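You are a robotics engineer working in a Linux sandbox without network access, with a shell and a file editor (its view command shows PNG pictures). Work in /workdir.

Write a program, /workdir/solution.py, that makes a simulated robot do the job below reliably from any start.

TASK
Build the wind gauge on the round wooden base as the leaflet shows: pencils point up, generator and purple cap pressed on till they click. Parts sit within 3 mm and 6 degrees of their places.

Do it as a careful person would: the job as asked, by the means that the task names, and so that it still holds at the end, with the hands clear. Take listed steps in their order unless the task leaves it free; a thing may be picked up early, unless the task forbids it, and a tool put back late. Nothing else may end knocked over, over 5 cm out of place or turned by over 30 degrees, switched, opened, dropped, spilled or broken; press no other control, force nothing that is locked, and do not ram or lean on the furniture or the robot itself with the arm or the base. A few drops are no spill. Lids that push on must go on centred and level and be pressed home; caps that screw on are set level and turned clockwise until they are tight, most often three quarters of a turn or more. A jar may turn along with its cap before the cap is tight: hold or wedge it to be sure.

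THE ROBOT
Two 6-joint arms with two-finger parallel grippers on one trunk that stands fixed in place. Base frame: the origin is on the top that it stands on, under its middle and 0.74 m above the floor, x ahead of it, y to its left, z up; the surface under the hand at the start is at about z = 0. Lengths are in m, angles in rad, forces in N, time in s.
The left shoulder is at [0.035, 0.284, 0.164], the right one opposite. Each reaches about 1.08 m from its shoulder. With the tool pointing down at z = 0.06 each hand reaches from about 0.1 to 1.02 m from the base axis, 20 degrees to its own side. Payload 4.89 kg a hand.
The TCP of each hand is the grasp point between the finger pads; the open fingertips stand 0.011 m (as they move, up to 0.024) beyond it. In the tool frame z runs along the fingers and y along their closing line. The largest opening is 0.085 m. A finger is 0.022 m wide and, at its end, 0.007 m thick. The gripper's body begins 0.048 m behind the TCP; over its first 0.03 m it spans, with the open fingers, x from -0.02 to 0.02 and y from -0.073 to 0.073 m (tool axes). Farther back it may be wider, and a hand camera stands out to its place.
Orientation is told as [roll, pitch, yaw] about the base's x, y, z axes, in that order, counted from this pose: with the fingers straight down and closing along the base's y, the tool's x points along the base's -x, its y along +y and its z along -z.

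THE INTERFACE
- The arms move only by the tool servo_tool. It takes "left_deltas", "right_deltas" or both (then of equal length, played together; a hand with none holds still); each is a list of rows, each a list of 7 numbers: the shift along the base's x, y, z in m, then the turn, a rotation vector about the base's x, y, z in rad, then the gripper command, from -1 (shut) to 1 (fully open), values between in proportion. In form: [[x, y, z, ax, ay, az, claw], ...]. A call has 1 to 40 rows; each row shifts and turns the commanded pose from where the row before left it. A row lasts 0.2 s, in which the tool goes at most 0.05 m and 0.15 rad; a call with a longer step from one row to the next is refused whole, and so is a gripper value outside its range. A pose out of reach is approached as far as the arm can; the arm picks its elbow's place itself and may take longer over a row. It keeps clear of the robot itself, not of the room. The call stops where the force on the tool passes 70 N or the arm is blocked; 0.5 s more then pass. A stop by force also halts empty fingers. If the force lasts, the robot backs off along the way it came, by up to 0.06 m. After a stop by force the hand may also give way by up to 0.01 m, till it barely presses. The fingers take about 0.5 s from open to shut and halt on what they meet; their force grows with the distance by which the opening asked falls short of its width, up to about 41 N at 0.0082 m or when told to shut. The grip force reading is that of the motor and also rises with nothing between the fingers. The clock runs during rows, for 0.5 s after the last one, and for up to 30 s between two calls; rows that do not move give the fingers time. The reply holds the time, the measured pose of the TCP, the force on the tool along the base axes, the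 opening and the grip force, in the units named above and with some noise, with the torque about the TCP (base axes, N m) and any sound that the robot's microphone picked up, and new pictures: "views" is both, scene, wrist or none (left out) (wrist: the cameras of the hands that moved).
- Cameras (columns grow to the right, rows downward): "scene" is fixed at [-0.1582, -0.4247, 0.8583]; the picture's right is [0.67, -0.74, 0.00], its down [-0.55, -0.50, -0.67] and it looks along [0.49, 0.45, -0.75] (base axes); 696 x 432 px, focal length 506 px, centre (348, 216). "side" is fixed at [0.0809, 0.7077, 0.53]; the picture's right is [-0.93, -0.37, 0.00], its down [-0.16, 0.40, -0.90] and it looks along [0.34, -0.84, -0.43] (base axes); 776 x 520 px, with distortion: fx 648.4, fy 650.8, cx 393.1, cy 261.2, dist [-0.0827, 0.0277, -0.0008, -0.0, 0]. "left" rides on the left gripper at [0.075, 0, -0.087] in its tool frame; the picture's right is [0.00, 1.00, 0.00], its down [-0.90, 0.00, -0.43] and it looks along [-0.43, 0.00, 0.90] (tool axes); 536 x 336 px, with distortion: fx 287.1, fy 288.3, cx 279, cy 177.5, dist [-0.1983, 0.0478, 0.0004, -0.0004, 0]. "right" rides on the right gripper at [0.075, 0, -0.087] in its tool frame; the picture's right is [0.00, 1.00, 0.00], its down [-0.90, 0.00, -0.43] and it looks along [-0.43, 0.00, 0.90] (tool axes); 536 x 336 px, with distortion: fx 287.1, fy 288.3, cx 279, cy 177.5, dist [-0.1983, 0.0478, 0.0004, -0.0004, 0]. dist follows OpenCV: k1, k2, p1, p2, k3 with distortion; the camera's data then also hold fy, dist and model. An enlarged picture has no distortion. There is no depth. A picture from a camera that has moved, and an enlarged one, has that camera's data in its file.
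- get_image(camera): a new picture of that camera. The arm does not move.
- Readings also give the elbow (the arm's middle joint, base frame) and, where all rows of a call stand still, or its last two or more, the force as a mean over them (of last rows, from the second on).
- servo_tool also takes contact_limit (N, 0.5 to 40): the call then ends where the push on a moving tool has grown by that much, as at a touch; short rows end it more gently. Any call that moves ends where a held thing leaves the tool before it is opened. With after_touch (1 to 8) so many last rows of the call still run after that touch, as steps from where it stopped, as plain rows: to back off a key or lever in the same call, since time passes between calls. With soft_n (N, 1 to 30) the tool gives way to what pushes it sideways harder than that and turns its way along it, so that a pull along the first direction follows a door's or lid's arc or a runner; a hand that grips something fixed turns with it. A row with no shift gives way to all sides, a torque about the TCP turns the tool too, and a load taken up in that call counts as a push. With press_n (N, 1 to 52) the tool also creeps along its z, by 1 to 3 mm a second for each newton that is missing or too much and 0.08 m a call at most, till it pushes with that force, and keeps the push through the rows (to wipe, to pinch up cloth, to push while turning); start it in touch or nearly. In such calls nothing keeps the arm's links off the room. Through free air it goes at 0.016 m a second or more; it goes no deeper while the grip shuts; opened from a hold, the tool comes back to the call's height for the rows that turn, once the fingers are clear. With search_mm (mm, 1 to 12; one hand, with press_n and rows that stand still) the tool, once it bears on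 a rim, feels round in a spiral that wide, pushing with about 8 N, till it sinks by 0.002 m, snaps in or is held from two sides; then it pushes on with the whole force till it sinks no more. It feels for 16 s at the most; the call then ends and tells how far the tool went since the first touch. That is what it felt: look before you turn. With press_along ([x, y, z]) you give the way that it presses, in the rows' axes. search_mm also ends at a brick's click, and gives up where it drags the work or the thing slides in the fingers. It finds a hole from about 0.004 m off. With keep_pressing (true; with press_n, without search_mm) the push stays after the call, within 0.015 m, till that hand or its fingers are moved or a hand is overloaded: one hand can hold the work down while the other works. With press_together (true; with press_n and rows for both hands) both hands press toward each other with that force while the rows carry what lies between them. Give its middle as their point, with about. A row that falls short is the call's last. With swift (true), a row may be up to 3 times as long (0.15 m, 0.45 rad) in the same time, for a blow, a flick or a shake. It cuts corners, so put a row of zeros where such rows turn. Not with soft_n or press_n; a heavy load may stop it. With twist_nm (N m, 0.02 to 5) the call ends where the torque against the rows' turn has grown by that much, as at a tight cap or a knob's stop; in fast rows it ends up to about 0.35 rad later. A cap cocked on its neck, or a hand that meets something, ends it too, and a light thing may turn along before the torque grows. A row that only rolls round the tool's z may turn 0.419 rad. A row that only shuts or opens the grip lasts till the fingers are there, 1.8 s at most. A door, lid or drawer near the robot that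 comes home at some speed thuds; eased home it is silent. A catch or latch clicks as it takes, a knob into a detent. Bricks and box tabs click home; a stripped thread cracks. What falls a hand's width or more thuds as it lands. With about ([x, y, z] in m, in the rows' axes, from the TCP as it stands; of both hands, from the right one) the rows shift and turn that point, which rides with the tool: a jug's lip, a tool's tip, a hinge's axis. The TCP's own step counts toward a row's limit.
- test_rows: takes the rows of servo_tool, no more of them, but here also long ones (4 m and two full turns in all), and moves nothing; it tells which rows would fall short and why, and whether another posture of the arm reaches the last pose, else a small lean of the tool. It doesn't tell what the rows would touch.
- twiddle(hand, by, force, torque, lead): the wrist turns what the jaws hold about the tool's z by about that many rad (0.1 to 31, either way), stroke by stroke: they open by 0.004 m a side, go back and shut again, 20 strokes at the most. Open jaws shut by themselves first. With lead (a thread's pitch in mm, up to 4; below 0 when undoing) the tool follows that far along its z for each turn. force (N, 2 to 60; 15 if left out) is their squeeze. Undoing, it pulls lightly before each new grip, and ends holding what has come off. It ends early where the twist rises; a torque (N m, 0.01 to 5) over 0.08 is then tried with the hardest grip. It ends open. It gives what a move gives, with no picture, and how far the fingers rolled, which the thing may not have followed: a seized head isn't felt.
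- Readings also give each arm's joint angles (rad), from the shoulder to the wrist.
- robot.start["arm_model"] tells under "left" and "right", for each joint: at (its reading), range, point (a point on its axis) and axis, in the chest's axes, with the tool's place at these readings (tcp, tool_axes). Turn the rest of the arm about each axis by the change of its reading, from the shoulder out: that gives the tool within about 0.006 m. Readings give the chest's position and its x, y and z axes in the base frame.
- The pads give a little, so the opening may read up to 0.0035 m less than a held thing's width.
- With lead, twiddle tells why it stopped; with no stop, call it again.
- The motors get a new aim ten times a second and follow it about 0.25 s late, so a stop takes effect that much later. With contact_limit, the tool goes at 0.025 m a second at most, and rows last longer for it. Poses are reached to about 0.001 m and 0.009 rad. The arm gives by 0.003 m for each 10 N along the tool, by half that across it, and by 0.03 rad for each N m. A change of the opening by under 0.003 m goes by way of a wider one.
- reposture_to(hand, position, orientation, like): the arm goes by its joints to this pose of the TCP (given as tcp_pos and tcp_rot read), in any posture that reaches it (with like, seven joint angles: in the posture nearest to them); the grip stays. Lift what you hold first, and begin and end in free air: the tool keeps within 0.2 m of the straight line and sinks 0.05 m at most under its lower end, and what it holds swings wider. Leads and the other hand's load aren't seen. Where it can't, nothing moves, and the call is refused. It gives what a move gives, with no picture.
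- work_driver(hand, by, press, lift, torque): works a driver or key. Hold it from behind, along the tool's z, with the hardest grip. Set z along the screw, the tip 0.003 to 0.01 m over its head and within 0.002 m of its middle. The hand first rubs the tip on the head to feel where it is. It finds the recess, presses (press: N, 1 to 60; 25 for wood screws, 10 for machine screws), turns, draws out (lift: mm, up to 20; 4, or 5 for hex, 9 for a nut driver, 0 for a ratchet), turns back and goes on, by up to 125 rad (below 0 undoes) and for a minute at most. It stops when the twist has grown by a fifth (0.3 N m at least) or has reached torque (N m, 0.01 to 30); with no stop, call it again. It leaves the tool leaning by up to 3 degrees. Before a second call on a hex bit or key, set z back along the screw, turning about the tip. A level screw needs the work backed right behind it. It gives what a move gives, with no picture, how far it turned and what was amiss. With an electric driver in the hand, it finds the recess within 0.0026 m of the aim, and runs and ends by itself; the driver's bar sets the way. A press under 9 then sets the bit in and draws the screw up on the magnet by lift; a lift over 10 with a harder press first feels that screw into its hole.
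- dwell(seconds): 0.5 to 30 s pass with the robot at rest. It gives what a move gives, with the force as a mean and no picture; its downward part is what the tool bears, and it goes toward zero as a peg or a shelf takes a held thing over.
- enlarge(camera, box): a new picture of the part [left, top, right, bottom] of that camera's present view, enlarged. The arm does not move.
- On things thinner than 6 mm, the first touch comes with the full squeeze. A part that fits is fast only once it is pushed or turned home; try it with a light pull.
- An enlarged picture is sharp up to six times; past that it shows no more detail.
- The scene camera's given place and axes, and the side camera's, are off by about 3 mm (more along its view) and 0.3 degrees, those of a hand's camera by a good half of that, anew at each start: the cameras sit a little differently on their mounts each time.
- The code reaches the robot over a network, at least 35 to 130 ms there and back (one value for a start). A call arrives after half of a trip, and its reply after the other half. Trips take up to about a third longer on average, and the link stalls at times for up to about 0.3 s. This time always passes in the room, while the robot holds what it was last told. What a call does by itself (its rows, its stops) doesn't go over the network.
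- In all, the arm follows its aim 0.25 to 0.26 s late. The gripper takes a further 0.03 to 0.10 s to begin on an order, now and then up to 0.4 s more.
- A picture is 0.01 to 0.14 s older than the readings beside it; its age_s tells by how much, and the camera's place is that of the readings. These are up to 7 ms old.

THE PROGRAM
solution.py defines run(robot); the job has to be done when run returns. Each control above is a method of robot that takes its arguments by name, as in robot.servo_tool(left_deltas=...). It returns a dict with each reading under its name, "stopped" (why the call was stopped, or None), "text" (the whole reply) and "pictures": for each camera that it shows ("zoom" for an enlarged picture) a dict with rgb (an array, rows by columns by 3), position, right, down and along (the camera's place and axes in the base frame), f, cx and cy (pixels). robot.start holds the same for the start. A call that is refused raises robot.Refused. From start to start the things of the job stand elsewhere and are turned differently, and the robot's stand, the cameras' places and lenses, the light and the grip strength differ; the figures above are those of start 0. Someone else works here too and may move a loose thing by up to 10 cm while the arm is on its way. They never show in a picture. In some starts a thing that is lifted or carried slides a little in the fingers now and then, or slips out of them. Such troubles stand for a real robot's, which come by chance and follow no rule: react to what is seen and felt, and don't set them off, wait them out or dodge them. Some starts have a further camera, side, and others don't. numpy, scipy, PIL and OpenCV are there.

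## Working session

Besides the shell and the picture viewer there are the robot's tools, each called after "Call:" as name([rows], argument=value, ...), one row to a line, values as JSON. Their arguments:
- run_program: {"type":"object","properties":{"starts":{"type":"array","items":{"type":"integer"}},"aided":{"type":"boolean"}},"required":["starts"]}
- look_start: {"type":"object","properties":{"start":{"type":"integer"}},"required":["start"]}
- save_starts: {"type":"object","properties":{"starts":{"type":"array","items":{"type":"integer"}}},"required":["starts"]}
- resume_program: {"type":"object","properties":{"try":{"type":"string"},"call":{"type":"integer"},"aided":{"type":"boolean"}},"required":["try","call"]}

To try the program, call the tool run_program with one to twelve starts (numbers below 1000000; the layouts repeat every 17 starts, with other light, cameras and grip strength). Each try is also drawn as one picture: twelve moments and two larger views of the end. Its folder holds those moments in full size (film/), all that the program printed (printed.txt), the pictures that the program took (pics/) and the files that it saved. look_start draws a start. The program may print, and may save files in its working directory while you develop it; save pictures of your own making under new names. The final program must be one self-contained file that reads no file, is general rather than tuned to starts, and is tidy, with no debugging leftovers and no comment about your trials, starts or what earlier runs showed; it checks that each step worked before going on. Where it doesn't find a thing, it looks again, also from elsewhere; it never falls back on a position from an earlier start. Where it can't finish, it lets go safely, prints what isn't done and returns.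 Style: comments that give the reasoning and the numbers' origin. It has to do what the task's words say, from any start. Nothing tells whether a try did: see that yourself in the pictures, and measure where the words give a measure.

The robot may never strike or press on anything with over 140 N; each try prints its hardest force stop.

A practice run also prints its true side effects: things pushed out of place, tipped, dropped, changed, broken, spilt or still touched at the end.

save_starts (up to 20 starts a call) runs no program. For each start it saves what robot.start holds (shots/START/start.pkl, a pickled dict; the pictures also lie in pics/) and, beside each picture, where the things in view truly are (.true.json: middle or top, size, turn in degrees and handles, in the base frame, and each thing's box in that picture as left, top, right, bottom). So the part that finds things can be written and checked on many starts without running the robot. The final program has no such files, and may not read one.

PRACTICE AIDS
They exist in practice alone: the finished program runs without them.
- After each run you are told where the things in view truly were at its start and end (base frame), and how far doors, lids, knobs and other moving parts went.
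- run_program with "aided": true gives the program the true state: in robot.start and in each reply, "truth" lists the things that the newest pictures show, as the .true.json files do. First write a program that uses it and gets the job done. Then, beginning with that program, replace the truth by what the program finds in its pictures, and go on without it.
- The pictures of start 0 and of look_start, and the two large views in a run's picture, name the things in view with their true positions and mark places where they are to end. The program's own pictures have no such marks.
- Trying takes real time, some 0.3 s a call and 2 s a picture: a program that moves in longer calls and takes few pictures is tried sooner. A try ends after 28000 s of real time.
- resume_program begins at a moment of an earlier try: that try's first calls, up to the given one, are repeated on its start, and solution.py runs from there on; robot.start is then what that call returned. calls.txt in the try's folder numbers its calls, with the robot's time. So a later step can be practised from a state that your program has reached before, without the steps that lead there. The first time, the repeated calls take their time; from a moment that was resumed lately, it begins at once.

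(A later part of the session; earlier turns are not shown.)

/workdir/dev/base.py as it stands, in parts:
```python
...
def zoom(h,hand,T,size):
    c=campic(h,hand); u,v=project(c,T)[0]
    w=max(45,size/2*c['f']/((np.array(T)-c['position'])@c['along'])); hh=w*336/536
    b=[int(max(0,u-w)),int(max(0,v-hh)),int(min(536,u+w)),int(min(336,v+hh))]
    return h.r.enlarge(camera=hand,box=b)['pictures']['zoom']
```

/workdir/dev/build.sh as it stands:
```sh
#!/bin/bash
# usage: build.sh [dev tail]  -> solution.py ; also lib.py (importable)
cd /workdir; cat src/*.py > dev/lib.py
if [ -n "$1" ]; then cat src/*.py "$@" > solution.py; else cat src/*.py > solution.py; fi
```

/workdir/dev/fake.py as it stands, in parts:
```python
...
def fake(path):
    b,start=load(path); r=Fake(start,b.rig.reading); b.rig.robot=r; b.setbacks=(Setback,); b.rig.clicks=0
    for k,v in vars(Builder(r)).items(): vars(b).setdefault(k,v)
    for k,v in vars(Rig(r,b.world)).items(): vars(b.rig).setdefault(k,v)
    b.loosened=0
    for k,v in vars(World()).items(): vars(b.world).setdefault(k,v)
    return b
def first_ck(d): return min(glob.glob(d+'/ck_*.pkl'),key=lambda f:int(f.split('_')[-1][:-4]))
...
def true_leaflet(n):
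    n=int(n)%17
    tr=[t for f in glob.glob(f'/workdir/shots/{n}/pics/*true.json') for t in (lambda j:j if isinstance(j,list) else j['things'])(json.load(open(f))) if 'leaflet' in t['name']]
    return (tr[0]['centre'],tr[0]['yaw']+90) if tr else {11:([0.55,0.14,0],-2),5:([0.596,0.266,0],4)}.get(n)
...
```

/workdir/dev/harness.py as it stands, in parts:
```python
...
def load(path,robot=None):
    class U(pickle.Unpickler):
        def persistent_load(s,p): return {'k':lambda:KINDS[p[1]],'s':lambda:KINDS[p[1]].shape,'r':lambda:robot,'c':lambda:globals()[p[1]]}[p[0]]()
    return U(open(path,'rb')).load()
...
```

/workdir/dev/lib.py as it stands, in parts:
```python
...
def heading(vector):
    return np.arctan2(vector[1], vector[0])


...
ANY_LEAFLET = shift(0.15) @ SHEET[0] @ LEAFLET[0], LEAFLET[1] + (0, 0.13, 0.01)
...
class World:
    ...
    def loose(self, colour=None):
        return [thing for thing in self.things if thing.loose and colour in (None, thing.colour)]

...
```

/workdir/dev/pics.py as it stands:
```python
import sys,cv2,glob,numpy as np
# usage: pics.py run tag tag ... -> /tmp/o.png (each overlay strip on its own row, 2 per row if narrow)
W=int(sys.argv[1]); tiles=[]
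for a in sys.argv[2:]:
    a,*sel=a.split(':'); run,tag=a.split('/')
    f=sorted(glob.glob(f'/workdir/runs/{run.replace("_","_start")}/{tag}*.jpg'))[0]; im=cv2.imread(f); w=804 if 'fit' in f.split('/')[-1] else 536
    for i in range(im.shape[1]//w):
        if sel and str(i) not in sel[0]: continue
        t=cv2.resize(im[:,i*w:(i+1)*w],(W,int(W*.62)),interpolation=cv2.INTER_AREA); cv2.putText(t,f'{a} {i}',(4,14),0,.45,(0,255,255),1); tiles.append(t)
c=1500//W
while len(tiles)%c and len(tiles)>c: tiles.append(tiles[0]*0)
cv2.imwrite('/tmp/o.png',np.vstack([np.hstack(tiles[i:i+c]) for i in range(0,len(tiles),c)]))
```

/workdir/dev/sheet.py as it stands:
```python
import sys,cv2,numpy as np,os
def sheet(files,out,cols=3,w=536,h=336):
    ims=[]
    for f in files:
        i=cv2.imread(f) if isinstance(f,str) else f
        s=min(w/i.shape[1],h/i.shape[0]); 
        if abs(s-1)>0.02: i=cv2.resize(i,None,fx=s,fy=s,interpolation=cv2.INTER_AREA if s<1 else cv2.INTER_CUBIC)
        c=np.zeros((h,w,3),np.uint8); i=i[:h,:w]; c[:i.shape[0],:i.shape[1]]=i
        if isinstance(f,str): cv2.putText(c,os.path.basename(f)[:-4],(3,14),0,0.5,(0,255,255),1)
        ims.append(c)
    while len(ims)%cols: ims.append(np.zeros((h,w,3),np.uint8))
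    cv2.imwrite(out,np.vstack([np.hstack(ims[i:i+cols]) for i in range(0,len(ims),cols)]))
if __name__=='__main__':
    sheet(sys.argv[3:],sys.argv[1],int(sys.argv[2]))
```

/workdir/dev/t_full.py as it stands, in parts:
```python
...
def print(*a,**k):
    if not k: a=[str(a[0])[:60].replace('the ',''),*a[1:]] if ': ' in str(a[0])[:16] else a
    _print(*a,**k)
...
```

```bash
cd /workdir && grep -n "_generator moved\|_hub moved\|_deck moved\|^=====\|SETBACK" runs/031_start77/log.txt | sed -n 7,75p | cut -c1-150
```

```text
309:===== sleeve 3 call 296 pics 94 real 1478 in calls 869
351:===== deck call 335 pics 105 real 1592 in calls 971
365:   fit347_99_deck moved[-0.11  0.09 -0.11  0.01 -0.15 -0.03] at[198.71 304.13  12.06] tilt0.1 sc[0.79 0.75 0.8 ]
378:   fit361_100_deck moved[ 0.16  0.49 -0.24  0.38 -0.21  0.52] at[334.32 206.05 125.32] tilt0.8 sc[0.77 0.84]
387:   fit371_102_deck moved[-0.21  0.05  0.1  -0.02  0.03  0.15] at[334.61 207.15  83.92] tilt0.3 sc[0.82 0.78]
393:   fit376_104_deck moved[-0.03 -0.05  0.03 -0.31  0.14  0.03] at[334.58 207.1   83.95] tilt0.0 sc[0.82 0.82]
395:===== generator call 376 pics 116 real 1754 in calls 1110
414:   fit391_110_generator moved[ 0.04  0.04  0.06 -0.03 -0.1  -0.  ] at[444.   191.43  11.71] tilt0.1 sc[0.73 0.74 0.75]
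426:   fit404_111_generator moved[-0.39 -0.11  0.49 -0.18  0.3   0.  ] at[334.38 206.83 117.49] tilt0.2 sc[0.72 0.74]
427:   fit404_112_deck moved[-0.04 -0.2  -0.27 -0.02  0.14  0.03] at[334.55 206.9   83.69] tilt0.2 sc[0.75 0.78]
442:   fit417_113_deck moved[-0.22  0.58  0.11 -0.17 -0.2   0.2 ] at[334.33 207.49  83.8 ] tilt0.2 sc[0.83 0.79]
443:   fit417_114_generator moved[-0.03  0.22 -0.03  0.04 -0.03 -0.  ] at[334.38 207.55  92.06] tilt0.1 sc[0.78 0.7 ]
445:===== hub call 417 pics 126 real 1901 in calls 1234
459:   fit429_117_hub moved[ 0.01 -0.   -0.    0.03  0.03 -0.02] at[231.7  176.46  11.84] tilt0.2 sc[0.82 0.86 0.78]
471:   fit442_118_hub moved[-0.3  -0.26  0.26 -0.15  0.14 -0.2 ] at[333.91 206.41 168.71] tilt0.1 sc[0.78 0.84]
472:   fit442_119_generator moved[ 0.01  0.24 -0.07  0.84 -0.14 -0.  ] at[334.4  207.79  91.99] tilt0.9 sc[0.63 0.81]
478:   fit450_120_hub moved[-0.03  0.09 -0.32 -0.13  0.14  0.2 ] at[334.46 207.33 119.29] tilt0.9 sc[0.8  0.79]
483:   fit455_121_generator moved[-0.04 -0.16 -0.02  0.08 -0.05 -0.  ] at[334.35 207.64  91.97] tilt1.0 sc[0.66 0.65]
484:   fit455_122_hub moved[-0.04 -0.15 -0.21 -1.07  0.43  0.03] at[334.42 207.19 119.07] tilt0.3 sc[0.79 0.8 ]
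486:===== scoop 1 call 455 pics 137 real 2040 in calls 1361
513:  SETBACK the scoop slipped out of the left hand
546:  SETBACK the scoop slipped out of the right hand
587:   fit536_144_hub moved[ 0.52  0.41  0.14 -0.04 -0.11  0.22] at[334.95 207.6  119.21] tilt0.4 sc[0.77 0.85]
601:   fit552_146_hub moved[-0.05  0.46  0.43  1.96  0.03  0.51] at[334.89 208.05 119.65] tilt1.6 sc[0.78 0.71]
604:===== scoop 2 call 552 pics 165 real 2387 in calls 1653
648:   fit592_154_hub moved[-0.23 -0.19 -0.18  0.78  0.22  0.55] at[334.66 207.87 119.47] tilt2.4 sc[0.71 0.78]
662:   fit608_156_hub moved[ 0.31  0.02  0.07 -0.28  0.63 -0.32] at[334.97 207.89 119.54] tilt2.3 sc[0.67 0.66]
665:===== scoop 3 call 608 pics 179 real 2587 in calls 1833
710:   fit648_163_hub moved[-0.01 -0.04  0.1  -0.21  0.83  0.13] at[334.96 207.85 119.64] tilt2.5 sc[0.81 0.78]
725:   fit665_165_hub moved[ 0.57 -0.26  0.05 -1.22  0.19  0.59] at[335.53 207.59 119.69] tilt1.9 sc[0.83 0.73]
728:===== scoop 4 call 665 pics 192 real 2739 in calls 1964
771:   fit704_172_hub moved[ 0.11  0.19  0.12 -0.17 -0.32 -0.32] at[335.64 207.77 119.81] tilt1.6 sc[0.8  0.79]
785:   fit720_174_hub moved[ 1.56 -0.59  0.04  0.11 -1.17  0.88] at[337.2  207.19 119.85] tilt0.7 sc[0.82 0.67]
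788:===== disc call 720 pics 205 real 2866 in calls 2076
816:   fit746_180_generator moved[-0.36  0.53 -0.   -0.52 -0.54 -0.01] at[333.99 208.17  91.97] tilt0.9 sc[0.   0.44]
832:   fit772_185_generator moved[-0.27  0.11 -0.01 -0.13  0.08 -0.  ] at[333.72 208.28  91.96] tilt0.7 sc[ nan 0.42]
849:   fit799_190_generator moved[ 0.05 -0.22 -0.   -0.    0.04  0.  ] at[333.77 208.07  91.96] tilt0.7 sc[nan 0.4]
863:  SETBACK the disc does not go in
902:   fit855_198_generator moved[-0.55 -0.49  0.02  0.69 -0.16  0.01] at[333.21 207.58  91.98] tilt1.3 sc[ nan 0.51]
920:   fit883_203_generator moved[ 0.38  0.24 -0.   -0.09  0.07  0.  ] at[333.59 207.82  91.97] tilt1.2 sc[ nan 0.46]
935:   fit908_208_generator moved[-0.04  0.37  0.01  0.56  0.07  0.01] at[333.56 208.18  91.98] tilt1.6 sc[ nan 0.46]
947:  SETBACK the disc does not go in
987:   fit963_216_generator moved[-0.05  0.77 -0.   -0.54 -0.57 -0.02] at[333.5  208.96  91.98] tilt1.5 sc[ nan 0.27]
1006:   fit992_221_generator moved[ 0.47 -0.2   0.01 -0.03  0.19  0.  ] at[333.97 208.76  91.99] tilt1.4 sc[ nan 0.28]
1021:   fit1017_226_generator moved[-0.29  0.74 -0.   -0.59 -0.58 -0.02] at[333.67 209.5   91.99] tilt1.6 sc[0.45 0.11]
1035:  SETBACK the disc does not go in
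1076:   fit1075_234_generator moved[ 0.81 -0.45  0.02  0.58  0.33  0.02] at[334.49 209.05  92.  ] tilt1.5 sc[ nan 0.37]
1094:   fit1103_239_generator moved[ 0.12 -0.    0.01 -0.01  0.16  0.  ] at[334.61 209.05  92.01] tilt1.4 sc[ nan 0.32]
1109:   fit1128_244_generator moved[ 0.06  0.02  0.   -0.08  0.05 -0.  ] at[334.67 209.07  92.02] tilt1.3 sc[0.42 0.32]
1122:  SETBACK the disc does not go in
1153:  SETBACK the disc has been moved
1227:   fit1214_278_generator moved[ 0.32  0.29  0.01 -0.09  0.12 -0.  ] at[334.99 209.36  92.02] tilt1.2 sc[ nan 0.34]
1243:   fit1240_283_generator moved[ 0.11  0.06  0.01 -0.07  0.15  0.  ] at[335.1  209.42  92.03] tilt1.0 sc[ nan 0.34]
1257:   fit1264_288_generator moved[0.39 0.18 0.01 0.58 0.19 0.01] at[335.49 209.6   92.04] tilt1.4 sc[ nan 0.35]
1271:  SETBACK the disc does not go in
1277:  SETBACK the disc slipped out of the right hand
1310:   fit1318_299_generator moved[-0.03 -0.2  -0.    0.18 -0.03  0.  ] at[335.46 209.4   92.04] tilt1.5 sc[ nan 0.19]
1324:   fit1342_304_generator moved[-0.  0.  0.  0.  0.  0.] at[335.46 209.4   92.04] tilt1.5 sc[ nan 0.15]
1338:   fit1366_309_generator moved[ 0.   -0.07 -0.    0.06  0.    0.  ] at[335.46 209.33  92.04] tilt1.6 sc[ nan 0.13]
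1349:  SETBACK the disc does not go in
1390:   fit1421_317_generator moved[-0.24  0.29 -0.    0.05 -0.03 -0.  ] at[335.22 209.62  92.04] tilt1.7 sc[ nan 0.29]
1408:   fit1449_322_generator moved[ 0.12 -0.35 -0.    0.04  0.02  0.  ] at[335.34 209.26  92.04] tilt1.7 sc[0.04 0.27]
1423:   fit1474_327_generator moved[ 1.12 -0.6   0.   -0.08  0.19  0.  ] at[336.46 208.66  92.04] tilt1.6 sc[0.38 0.4 ]
1437:  SETBACK the disc does not go in
1478:   fit1532_335_generator moved[ 0.01 -1.14  0.01  0.66  0.13  0.01] at[336.47 207.52  92.06] tilt2.2 sc[nan 0.6]
1493:   fit1557_340_generator moved[ 0.21 -0.83 -0.    0.02 -0.05 -0.  ] at[336.68 206.69  92.05] tilt2.2 sc[ nan 0.52]
1507:   fit1581_345_generator moved[ 0.05  0.01  0.   -0.04  0.05  0.  ] at[336.74 206.69  92.06] tilt2.2 sc[ nan 0.61]
1521:  SETBACK the disc does not go in
1565:   fit1638_359_generator moved[ 0.41  1.03  0.01 -1.1   0.93  0.03] at[337.14 207.73  92.07] tilt1.2 sc[ nan 0.64]
```

```bash
cd /workdir && python dev/pics.py 500 031_77/fit746_180 031_77/fit772_185 && echo ok
```

```text
ok
```

View /tmp/o.png

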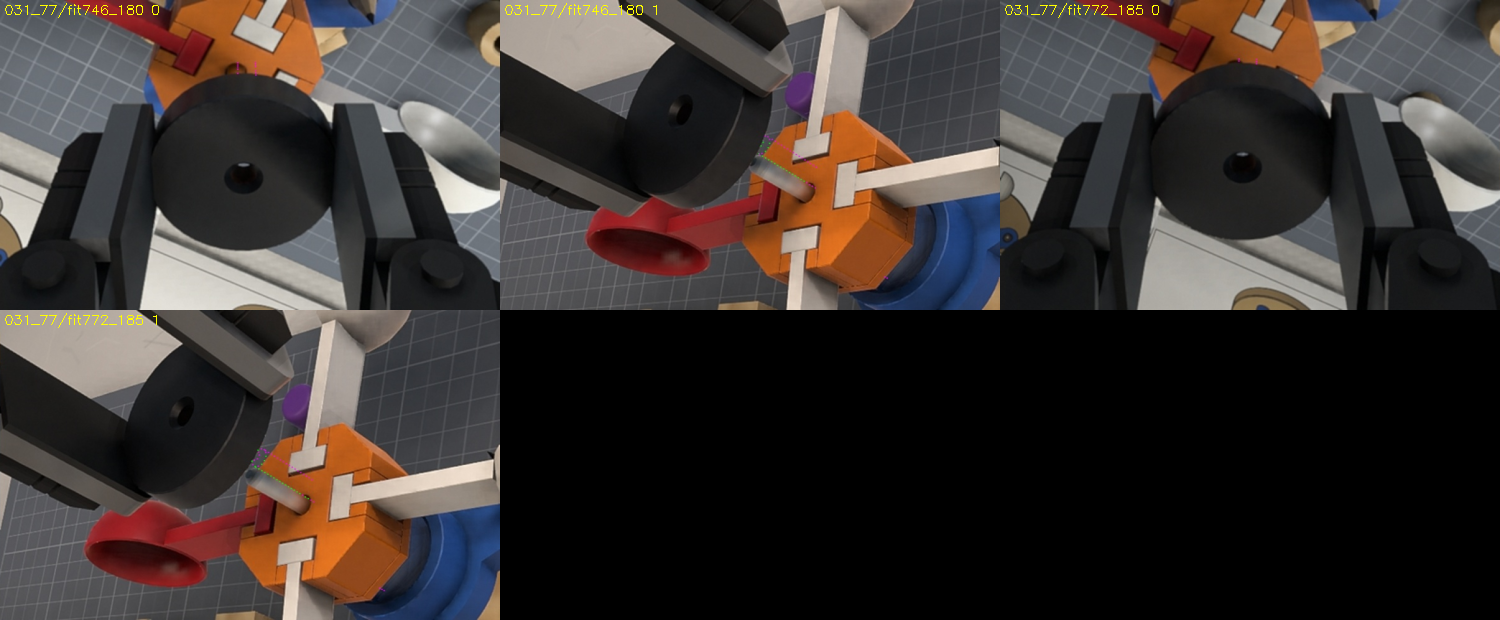

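```bash
cd /workdir && sed -n 1122,1200p runs/031_start77/log.txt | grep -v TEXT | cut -c1-170 | grep -v "^   #" ; sed -n 1271,1280p runs/031_start77/log.txt | cut -c1-220
```

```text
  SETBACK the disc does not go in
 > put_down
 > let_go
 > scan
 > scan
 > inspect
   rec1160_248_black at[244.25  10.73  16.23] tilt179 ev115 like[0.92] err0.4 t0.6
   rec1162_249_white at[199.82  26.91  26.19] tilt27 ev-84 like[0.02] err37.8 t1.3
   rec1162_250_metal at[221.75  58.04  23.41] tilt96 ev-30 like[0.21] err212.0 t0.5
   rec1162_251_black at[210.5   32.75  26.99] tilt97 ev30 like[0.66] err41.4 t0.4
   rec1166_252_black at[244.23  10.64  15.93] tilt0 ev229 like[0.92 0.89] err0.4 t2.4
 plan 3.2 3.6s
     left w34 lean0 az-74 tip[-0.    0.    6.21] gap4 so0.04 c0.5+1.5
     left w34 lean1 az-30 tip[-0.    0.    6.21] gap4 so0.04 c1.1+1.5
 > pick
   fit1172_253_disc moved[-0.02 -0.01  0.01 -0.01  0.02  0.  ] at[244.18  10.62  11.95] tilt0.4 sc[0.04 0.93 0.89]
  SETBACK the disc has been moved
 > scan
 > scan
 > inspect
   rec1175_254_black at[225.96  22.81  21.41] tilt63 ev52 like[0.83] err22.2 t0.4
   rec1177_255_white at[268.97  36.66  28.61] tilt95 ev-20 like[0.23] err97.5 t1.2
   rec1177_256_metal at[280.73   7.97  41.08] tilt146 ev22 like[0.56] err221.6 t0.5
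   rec1177_257_black at[306.54   4.59  16.68] tilt1 ev83 like[0.92] err0.9 t0.4
   rec1181_258_black at[226.28  22.77  20.74] tilt63 ev-47 like[0.   0.83] err21.8 t1.7
Traceback (most recent call last):
  File "solution.py", line 2738, in guarded
    try: f(*a)
         ~^^^^
  File "solution.py", line 2587, in attempt
    part, views, holds = self.choose(step)
                         ~~~~~~~~~~~^^^^^^
  File "solution.py", line 2355, in choose
    views = self.eyes.inspect(part)
  File "solution.py", line 2696, in g
    r=f(s,*a,**k)
  File "solution.py", line 2173, in inspect
    self.world.forget(part)
    ~~~~~~~~~~~~~~~~~^^^^^^
  File "solution.py", line 1302, in forget
    self.things.remove(part)
    ~~~~~~~~~~~~~~~~~~^^^^^^
ValueError: list.remove(x): x not in list
 > scan
 > scan
 > inspect
   rec1184_259_black at[307.22   4.42  17.14] tilt1 ev119 like[0.91] err1.3 t0.5
   rec1186_260_white at[202.39 -29.71  39.51] tilt35 ev-73 like[0.03] err89.3 t1.3
   rec1186_261_metal at[242.49 -18.85  28.53] tilt126 ev-14 like[0.28] err261.6 t0.5
   rec1186_262_black at[217.49 -31.15  28.06] tilt61 ev55 like[0.81] err50.9 t0.4
   rec1187_263_white at[211.46 -77.49  62.27] tilt92 ev-77 like[0.] err142.4 t1.1
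   rec1187_264_metal at[226.45 -82.55  24.03] tilt94 ev39 like[0.52] err324.5 t0.5
   rec1187_265_black at[220.59 -60.34  34.48] tilt62 ev53 like[0.91] err76.7 t0.4
   rec1188_266_white at[ 279.54 -113.73   40.44] tilt95 ev-53 like[0.04] err146.8 t1.2
   rec1188_267_metal at[291.96 -46.17  25.3 ] tilt95 ev17 like[0.44] err274.2 t0.5
   rec1188_268_black at[285.38 -64.02  27.8 ] tilt99 ev50 like[0.76] err48.5 t0.4
   rec1189_269_white at[318.07 -29.65  27.33] tilt87 ev-21 like[0.25] err115.7 t1.2
   rec1189_270_metal at[291.47 -29.6   18.41] tilt94 ev18 like[0.52] err261.8 t0.5
   rec1189_271_black at[275.25  -7.97  37.52] tilt100 ev37 like[0.7] err33.9 t0.4
   rec1190_272_white at[313.17  28.12  46.12] tilt135 ev-3 like[0.33] err90.3 t1.3
  SETBACK the disc does not go in
   #1286 t2402.3 r 3r d[ 0.  0. 20.] c-0.60 {'soft_n': 30} -> [335.3 206.5 214.1] F[0.7, -1.0, 0.0] op33.1 
 > put_down
   #1287 t2409.9 r 40r d[  91.92 -244.28  -82.65] c-0.60 {} -> [420.6  36.4 167.1] F[0.3, 0.2, 0.3] op16.4 stopped in row 31 (right hand): the held thing left the tool; the commanded pose is now the measured one
      TEXT ['heard: thud', 'stopped in row 31 (right hand): the held thing left the tool; the commanded pose is now the measured one'] ['heard', 'stopped in row 31 (right hand)']
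   #1288 t2411.3 r 3r d[0. 0. 0.] c-0.28 {} -> [420.6  36.4 167. ] F[0.5, 0.04, -0.19] op31.1 
  SETBACK the disc slipped out of the right hand
 > scan
   #1289 t2414.6 r 13r d[  57.78 -126.58   60.51] c0.04 {} -> [477.8 -91.5 227.7] F[0.0, -0.43, 0.07] op44.1 
   rec1292_292_white at[416.12  68.6   43.78] tilt94 ev30 like[0.43] err27.5 t1.3
```

```bash
cd /workdir && python dev/pics.py 750 031_83/rec657_185 && cat dev/ld.py | head -40; cat dev/e_fake.py | head -60
```

```text
import sys,pickle,time,glob
sys.path.insert(0,'/workdir/dev')
import os
_cwd=os.getcwd(); os.chdir('/tmp')
exec(compile(open('/workdir/dev/lib.py').read()+open('/workdir/dev/harness.py').read().split("CUR={}")[0],'/workdir/dev/lib.py','exec'))
os.chdir(_cwd)
from sheet import sheet
def ov(view,things,scale=2,crop=None,blockers=()):
    img=cv2.resize(np.uint8(view.rgb),None,fx=scale,fy=scale,interpolation=cv2.INTER_CUBIC); allp=[]
    for shape,pose in things:
        pts,tg=view.edges_of(shape,pose,blockers)
        if not len(pts): continue
        px=view.project(carry(pose,pts))[0]; allp.append(px)
        for p,q in zip(px,support(shape,pose,[view],blockers)[0]):
            cv2.circle(img,tuple(np.int32(((p+0.5)*scale-0.5)*16)),14,(255,0,255) if q<0.4 else (0,255,0),-1,cv2.LINE_AA,4)
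    if crop and allp:
        allp=np.concatenate(allp); lo=np.maximum((allp.min(0)-crop)*scale,0).astype(int); hi=((allp.max(0)+crop)*scale).astype(int)
        img=img[lo[1]:hi[1],lo[0]:hi[0]]
    return img
def show(imgs,out='/tmp/o.png',cols=3,w=640,h=400): sheet([np.ascontiguousarray(np.uint8(i)[...,::-1]) for i in imgs],out,cols,w,h)
def survey(n): return load(f'/workdir/dev/survey{n}.pkl')
SURVEYS=[1,2,4,5,6,7,8,10,11,12,14,15,16]
from fake import *
Builder.ATTEMPTS=5
for n in sys.argv[1:]:
    b=start_of(n); t0=time.time(); print('==',n,flush=True)
    for step in b.steps:
        if not b.persist(step.title,b.attempt):
            b.persist('free',b.free_hands); p=b.world.loose(step.colour)[0]; p.pose,p.loose,step.part=step.seat,False,p
        if b.rig.robot.worst: print(step.title,b.rig.robot.worst[:4]); b.rig.robot.worst=[]
    b.persist('back',b.stand_back)
    print('  calls',b.rig.robot.n,'sim',round(b.rig.robot.t),'cpu',round(time.time()-t0),flush=True)
```

View /tmp/o.png

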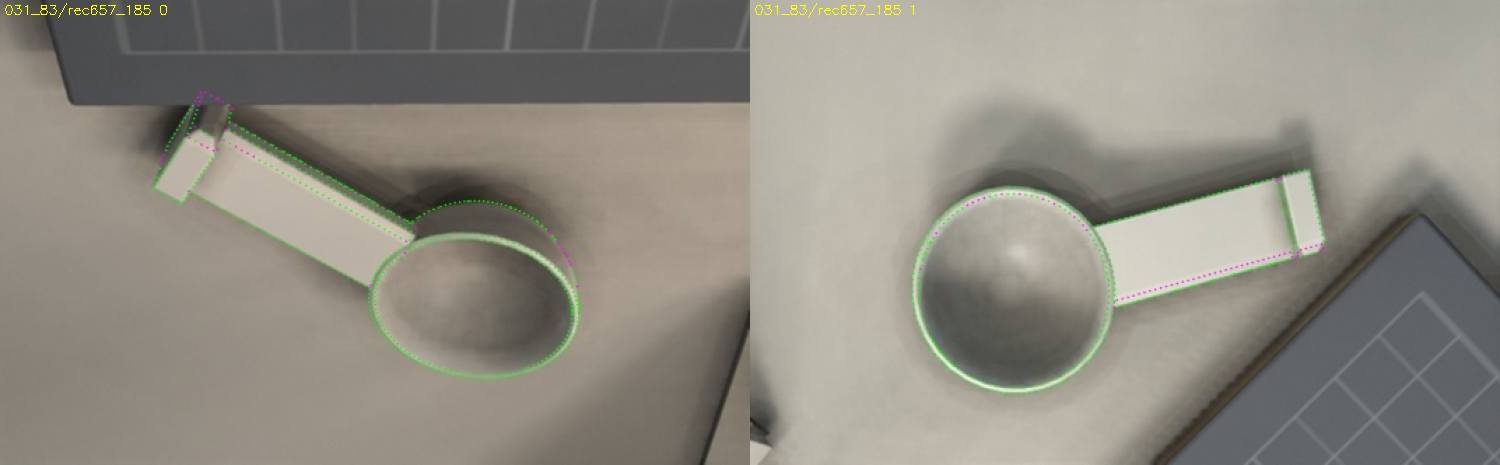

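```bash
cd /workdir && cat dev/fake.py; grep -n "plan\|SETBACK\|loosen\|=====" runs/023_start32/log.txt | tail -12 | cut -c1-120;  grep -n "plan \|SETBACK\|loosen\|===== scoop\|    left \|    right " runs/028_start49/log.txt | tail -28 | cut -c1-130
```

```text
# kinematic stand-in for the robot: no vision, no physics; tests the planning
from ld import *
import io,contextlib
class Fake:
    class Refused(Exception): pass
    def __init__(s,start,reading):
        s.start=start; s.arms={h:Arm(start,h) for h in HANDS}; s.r=dict(reading); s.n=0; s.t=0; s.width={}; s.worst=[]
        s.T={h:frame(Rotation.from_euler('xyz',reading[h+'_tcp_rot']).as_matrix()@TOOL_DOWN,reading[h+'_tcp_pos']) for h in HANDS}
    def read(s,text='',stopped=None):
        s.n+=1; r=s.r=dict(s.r); r['stopped']=stopped; r['text']=text; r['heard']=None
        for h in HANDS:
            r[h+'_tcp_pos']=list(s.T[h][:3,3]); r[h+'_tcp_rot']=list(Rotation.from_matrix(s.T[h][:3,:3]@TOOL_DOWN).as_euler('xyz'))
            r[h+'_joint angles']=list(np.insert(s.arms[h].joints(s.T[h])[0],2,0)); r[h+'_ft_force']=[0,0,0]
        return r
    def dwell(s,seconds): s.t+=1; return s.read()
    def servo_tool(s,**k):
        h='left' if 'left_deltas' in k else 'right'; rows=np.array(k[h+'_deltas']); s.t+=0.2*len(rows)+0.5; text=''
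        assert length(rows[:,:3]).max()<=0.05 and length(rows[:,3:6]).max()<=0.15,rows
        o=other(h); ob=s.arms[o].bulk(s.arms[o].joints(s.T[o]))
        for row in rows:
            T=moved(s.T[h],row[:6]); q=s.arms[h].joints(T)
            if np.isnan(q).any(): text='out of reach (limits)'; s.worst.append(f'limit {h} {s.arms[h].joints(s.T[h])[0]} {[sys._getframe(i).f_code.co_name for i in (2,3,4)]}'); break
            g=ball_gap(s.arms[h].bulk(q),ob)[0]
            if g<-0.004 and not s.meeting: s.worst.append(f'arms {g*1000:.0f}')
            s.T[h]=T
        s.r[h+'_opening']=max((rows[-1,6]+1)/2*FULL_OPENING,s.width.get(h,0))
        return s.read(text)
    meeting=False
class FV:
    def __init__(s,rig,hand): s.hand=hand; s.camera=rig.pose(hand)@rig.mounts[hand]; s.eye=s.camera[:3,3]
    def shows(s,p,b=()): return np.ones(len(p),bool)
Rig.snap=lambda s,hand,points=None: FV(s,hand)
Eyes.refit=lambda s,t,views,*a: [1.0]*len(views)
Eyes.update=lambda s,*a: True
Eyes.review=lambda s,hand,*a: FV(s.rig,hand)
Rig.trim=lambda *a: None
def _press(s,hand,way,force,most):
    st=CUR.get('step')
    if force>2: s.glide(hand,moved(s.pose(hand),way*max(most-3*MM,0))); s.clicks+=1
    else: s.glide(hand,moved(s.pose(hand),way*0.008))
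Rig.press=_press
CUR={}
_co=Builder.close_on
def co(s,part,hold): s.rig.robot.width[hold.hand]=hold.grip.width; _co(s,part,hold)
Builder.close_on=co
_lg=Builder.let_go
def lg(s,hand,op): s.rig.robot.width[hand]=0; _lg(s,hand,op)
Builder.let_go=lg
_ho=Builder.hand_over
def ho(s,*a):
    s.rig.robot.meeting=True
    try: _ho(s,*a)
    finally: s.rig.robot.meeting=False
Builder.hand_over=ho
def fake(path):
    b,start=load(path); r=Fake(start,b.rig.reading); b.rig.robot=r; b.setbacks=(Setback,); b.rig.clicks=0
    for k,v in vars(Builder(r)).items(): vars(b).setdefault(k,v)
    for k,v in vars(Rig(r,b.world)).items(): vars(b.rig).setdefault(k,v)
    b.loosened=0
    for k,v in vars(World()).items(): vars(b.world).setdefault(k,v)
    return b
def first_ck(d): return min(glob.glob(d+'/ck_*.pkl'),key=lambda f:int(f.split('_')[-1][:-4]))
def desc(h):
    T=h.tool; return f"{h.hand} w{h.grip.width/MM:.0f} lean{np.degrees(angle_between(T[:3,2],-Z)):.0f} az{np.degrees(heading(T[:3,2])):.0f} tip{carry(h.in_part,[0,0,tip_reach(h.grip.width)])/MM} gap{h.gap/MM:.0f} so{h.standoff} c{h.cost:.1f}+{h.grip.cost(h.depth):.1f}"
import json
def true_leaflet(n):
    n=int(n)%17
    tr=[t for f in glob.glob(f'/workdir/shots/{n}/pics/*true.json') for t in (lambda j:j if isinstance(j,list) else j['things'])(json.load(open(f))) if 'leaflet' in t['name']]
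    return (tr[0]['centre'],tr[0]['yaw']+90) if tr else {11:([0.55,0.14,0],-2),5:([0.596,0.266,0],4)}.get(n)
def start_of(n):
    d=glob.glob(f'/workdir/runs/023_start{n}') or glob.glob(f'/workdir/runs/019_start{n}')
    b=fake(first_ck(d[0])); w=b.world; t=true_leaflet(n)
    if t:
        pose=shift(*(np.array(t[0])*(1,1,0)-w.foot))@turn(Z,t[1]*DEG)@shift(-0.0965)@SHEET[0]; w.leaflet=pose@LEAFLET[0],LEAFLET[1]
    else: w.leaflet=ANY_LEAFLET; print('no leaflet')
    return b
_cu=Eyes.close_up
def cu(s,things,*a):
    try: return _cu(s,things,*a)
    except Setback:
        if len(things)>1: print('  (no second view)')
        raise
Eyes.close_up=cu
_pp=plan_push
def plan_push(rig,part,d):
    r=_pp(rig,part,d); print('  push',(part.middle-rig.world.foot)*1000,'mouth%.1f'%part.pose[2,1],r and (r[0],(r[1][:3,3]-rig.world.foot)*1000,(r[2]-r[1])[:3,3]*1000)); return r
import ld; ld.plan_push=plan_push
1083: plan inf 1.3s
1084: > loosen
1085:  SETBACK the scoop had to be moved to get a grip on it
1099: plan inf 0.9s
1100: > loosen
1101:  SETBACK the scoop had to be moved to get a grip on it
1115: plan inf 0.8s
1116: > loosen
1117:  SETBACK the scoop had to be moved to get a grip on it
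1131: plan inf 1.4s
1132: > loosen
1133:  SETBACK the scoop had to be moved to get a grip on it
565:     left w34 lean20 az99 tip[50.66 -3.81  1.15] gap4 so0.04 c0.6+2.1
566:     left w34 lean46 az120 tip[50.66 -3.81  1.15] gap4 so0.1 c0.6+2.1
567:     right w4 lean47 az137 tip[23.03  0.    0.59] gap4 so0.1 c0.4+0.3
568:     right w4 lean15 az-179 tip[23.03  0.    0.59] gap4 so0.04 c0.4+0.3
581:  SETBACK the scoop slipped out of the left hand
599: plan 9.5 3.8s
600:     left w4 lean32 az71 tip[ 8.38  0.   -6.18] gap4 so0.04 c1.5+1.8
601:     left w4 lean67 az40 tip[ 8.38  0.   -6.18] gap4 so0.1 c1.5+1.8
602:     right w4 lean68 az-140 tip[20.09  0.    5.11] gap4 so0.1 c0.4+1.5
603:     right w4 lean15 az-179 tip[20.09  0.    5.11] gap4 so0.04 c0.4+1.5
650:===== scoop 3 call 597 pics 176 real 1947 in calls 1435
658: plan 8.7 1.2s
659:     left w34 lean18 az134 tip[55.13 -5.47 -1.58] gap4 so0.04 c0.7+2.5
660:     left w34 lean51 az170 tip[55.13 -5.47 -1.58] gap4 so0.1 c0.7+2.5
661:     right w4 lean52 az130 tip[26.25  0.    3.83] gap4 so0.1 c0.5+0.8
662:     right w4 lean16 az-90 tip[26.25  0.    3.83] gap4 so0.06 c0.5+0.8
712:===== scoop 4 call 654 pics 189 real 2148 in calls 1606
720: plan 9.0 9.1s
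721:     right w34 lean6 az-99 tip[55.77 -4.81 -0.92] gap2 so0.04 c1.7+2.5
722:     right w34 lean46 az-64 tip[55.77 -4.81 -0.92] gap2 so0.1 c1.7+2.5
723:     left w4 lean46 az122 tip[23.03  0.    0.59] gap4 so0.1 c0.3+0.3
724:     left w4 lean14 az-179 tip[23.03  0.    0.59] gap4 so0.04 c0.3+0.3
788: plan 2.1 10.2s
789:     left w34 lean1 az168 tip[-4.   0.   6.6] gap4 so0.06 c0.5+1.5
790:     left w34 lean0 az134 tip[-4.   0.   6.6] gap4 so0.04 c0.2+1.5
835: plan 0.9 1.0s
836:     right w16 lean0 az-164 tip[0.  0.  2.5] gap4 so0.04 c0.2+0.5
837:     right w16 lean0 az-136 tip[0.  0.  2.5] gap4 so0.04 c0.2+0.5
```

```bash
cd /workdir && dev/build.sh && cat > /tmp/a.py <<'EOF'
from fake import *
for run,ck in (('031_start83',648),('028_start49',654)):
    b=fake(f'/workdir/runs/{run}/ck_{ck}.pkl'); w=b.world
    print(run,'foot',w.foot,'leaflet is any',np.allclose(w.leaflet[0],ANY_LEAFLET[0]),w.leaflet[0][:3,3],w.leaflet[1],np.degrees(heading(w.leaflet[0][:3,1]))-90)
    for p in w.loose('white'): print(p.middle-w.foot)
print(true_leaflet(15))
EOF
dev/py /tmp/a.py; grep -n "" runs/031_start83/log.txt | sed -n 20,45p | cut -c1-160
```

```text
031_start83 foot [ 0.34 -0.04  0.  ] leaflet is any True [0.29 0.   0.09] [0.08 0.34 0.16] 0.0
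[ 0.17 -0.29  0.01]
028_start49 foot [ 0.34 -0.05  0.  ] leaflet is any False [ 0.33 -0.    0.09] [0.09 0.22 0.15] 3.0
[ 0.17 -0.29  0.01]
([0.614, -0.051, 0.133], 3.0)
20:   #16 t38.4 l 40r d[-145.48  -49.05  -13.11] c0.04 {} -> [ 245.7 -101.1  153.4] F[0.31, -0.19, 0.19] op43.4 
21:      TEXT ['head pan, tilt: [-0.199, 1.065]'] ['head pan, tilt']
22:      TEXT ['head pan, tilt: [-0.199, 1.065]'] ['head pan, tilt']
23:   #19 t42.4 l 11r d[-187.94   11.34  182.15] c0.04 {} -> [ 57.5 -89.4 334.5] F[-0.69, 0.2, 0.4] op43.4 
24:      TEXT ['head pan, tilt: [-0.199, 1.065]'] ['head pan, tilt']
25:   #20 t45.6 r 13r d[ 29.57 141.97  61.58] c0.04 {} -> [ 340.2 -143.4  303. ] F[0.25, 0.76, -0.02] op43.9 
26:      TEXT ['head pan, tilt: [-0.199, 1.065]'] ['head pan, tilt']
27:      TEXT ['head pan, tilt: [-0.199, 1.065]'] ['head pan, tilt']
28:   #23 t53.0 r 28r d[ 33.54   8.57 -95.69] c0.04 {} -> [ 374.4 -134.9  207.2] F[0.29, -0.1, -0.01] op43.9 
29:      TEXT ['head pan, tilt: [-0.199, 1.065]'] ['head pan, tilt']
30:      TEXT ['head pan, tilt: [-0.199, 1.065]'] ['head pan, tilt']
31:   #26 t58.4 r 18r d[  0.95  95.34 -35.54] c0.04 {} -> [374.4 -39.5 172. ] F[0.23, 0.13, 0.05] op43.9 
32:      TEXT ['head pan, tilt: [-0.199, 1.065]'] ['head pan, tilt']
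33:      TEXT ['head pan, tilt: [-0.199, 1.065]'] ['head pan, tilt']
34:   #29 t64.2 l 19r d[-66.98 250.6   61.87] c0.04 {} -> [ -8.5 160.8 397.2] F[0.23, -0.37, -0.47] op43.4 
35:      TEXT ['head pan, tilt: [-0.199, 1.065]'] ['head pan, tilt']
36:   #30 t70.5 r 29r d[-73.76  74.24  -2.32] c0.04 {} -> [300.7  34.7 170.8] F[-0.03, 0.23, 0.01] op43.9 
37:      TEXT ['head pan, tilt: [-0.199, 1.065]'] ['head pan, tilt']
38:      TEXT ['head pan, tilt: [-0.199, 1.065]'] ['head pan, tilt']
39:   #33 t78.9 r 9r d[86.37 61.77 30.49] c0.04 {} -> [387.5  96.5 200.6] F[-0.15, 0.15, 0.3] op43.9 
40:      TEXT ['head pan, tilt: [-0.199, 1.065]'] ['head pan, tilt']
41:   #34 t83.7 l 21r d[ 251.66 -129.66 -101.47] c0.04 {} -> [243.   30.7 295.9] F[0.09, 0.23, -0.29] op43.4 
42:      TEXT ['head pan, tilt: [-0.199, 1.065]'] ['head pan, tilt']
43:      TEXT ['head pan, tilt: [-0.199, 1.065]'] ['head pan, tilt']
44: > scan
45:   #37 t88.5 l 14r d[-173.65  105.1   -54.25] c0.04 {} -> [ 69.4 135.8 240.8] F[-0.6, 0.27, -0.13] op43.4 
```

```bash
cd /workdir && cat > /tmp/a.py <<'EOF'
from fake import *
for d in sorted(glob.glob('/workdir/runs/028_*')+glob.glob('/workdir/runs/03[01]_*')):
    b,start=load(first_ck(d)); w=b.world
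    print(d[-11:],np.allclose(w.leaflet[0],ANY_LEAFLET[0]),end='; ')
EOF
dev/py /tmp/a.py; ls runs/031_start83/pics | head -30; grep -n "enlarge" runs/031_start83/calls.txt | head -12 | cut -c1-150
```

```text
028_start35 False; 028_start36 False; 028_start38 False; 028_start39 False; 028_start40 False; 028_start43 False; 028_start44 False; 028_start45 False; 028_start46 False; 028_start47 False; 028_start49 False; 028_start50 False; 030_start51 False; 030_start52 False; 030_start54 False; 030_start55 False; 030_start57 False; 030_start58 False; 030_start59 False; 030_start60 False; 030_start61 False; 030_start62 False; 030_start64 False; 030_start65 False; 031_start68 False; 031_start70 False; 031_start71 False; 031_start73 False; 031_start75 False; 031_start76 False; 031_start77 False; 031_start78 False; 031_start80 False; 031_start82 False; 031_start83 True; 031_start84 False; 000_left.json
000_left.png
000_right.json
000_right.png
000_scene.json
000_scene.png
000_side.json
000_side.png
003_zoom.json
003_zoom.png
008_zoom.json
008_zoom.png
012_zoom.json
012_zoom.png
017_zoom.json
017_zoom.png
022_zoom.json
022_zoom.png
027_zoom.json
027_zoom.png
031_zoom.json
031_zoom.png
035_zoom.json
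035_zoom.png
041_zoom.json
041_zoom.png
047_zoom.json
047_zoom.png
052_zoom.json
052_zoom.png
3:3 3.9 s enlarge
7:7 13.0 s enlarge
10:10 20.6 s enlarge
14:14 27.8 s enlarge
18:18 39.5 s enlarge
22:22 46.7 s enlarge
25:25 54.1 s enlarge
28:28 59.6 s enlarge
32:32 71.7 s enlarge
36:36 84.8 s enlarge
40:40 94.4 s enlarge
41:41 94.7 s enlarge
```

```bash
cd /workdir && ls runs/031_start83/pics/*zoom.png | sed -n 9,11p; python -c "
import cv2,glob,numpy as np
f=sorted(glob.glob('runs/031_start83/pics/*zoom.png'))[9]; a=cv2.imread(f); b=cv2.imread('runs/031_start83/pics/000_scene.png'); print(f,a.shape,b.shape)
cv2.imwrite('/tmp/o.png',np.hstack([cv2.resize(a,(800,500)),cv2.resize(b,(800,500))]))"; grep -n "leaflet_sighting" dev/*.py | head
```

```text
runs/031_start83/pics/041_zoom.png
runs/031_start83/pics/047_zoom.png
runs/031_start83/pics/052_zoom.png
runs/031_start83/pics/047_zoom.png (332, 536, 3) (432, 696, 3)
dev/lib.py:1038:def leaflet_sighting(view, foot):
dev/lib.py:2152:            score, pose = leaflet_sighting(self.rig.snap(hand), self.world.foot)
```

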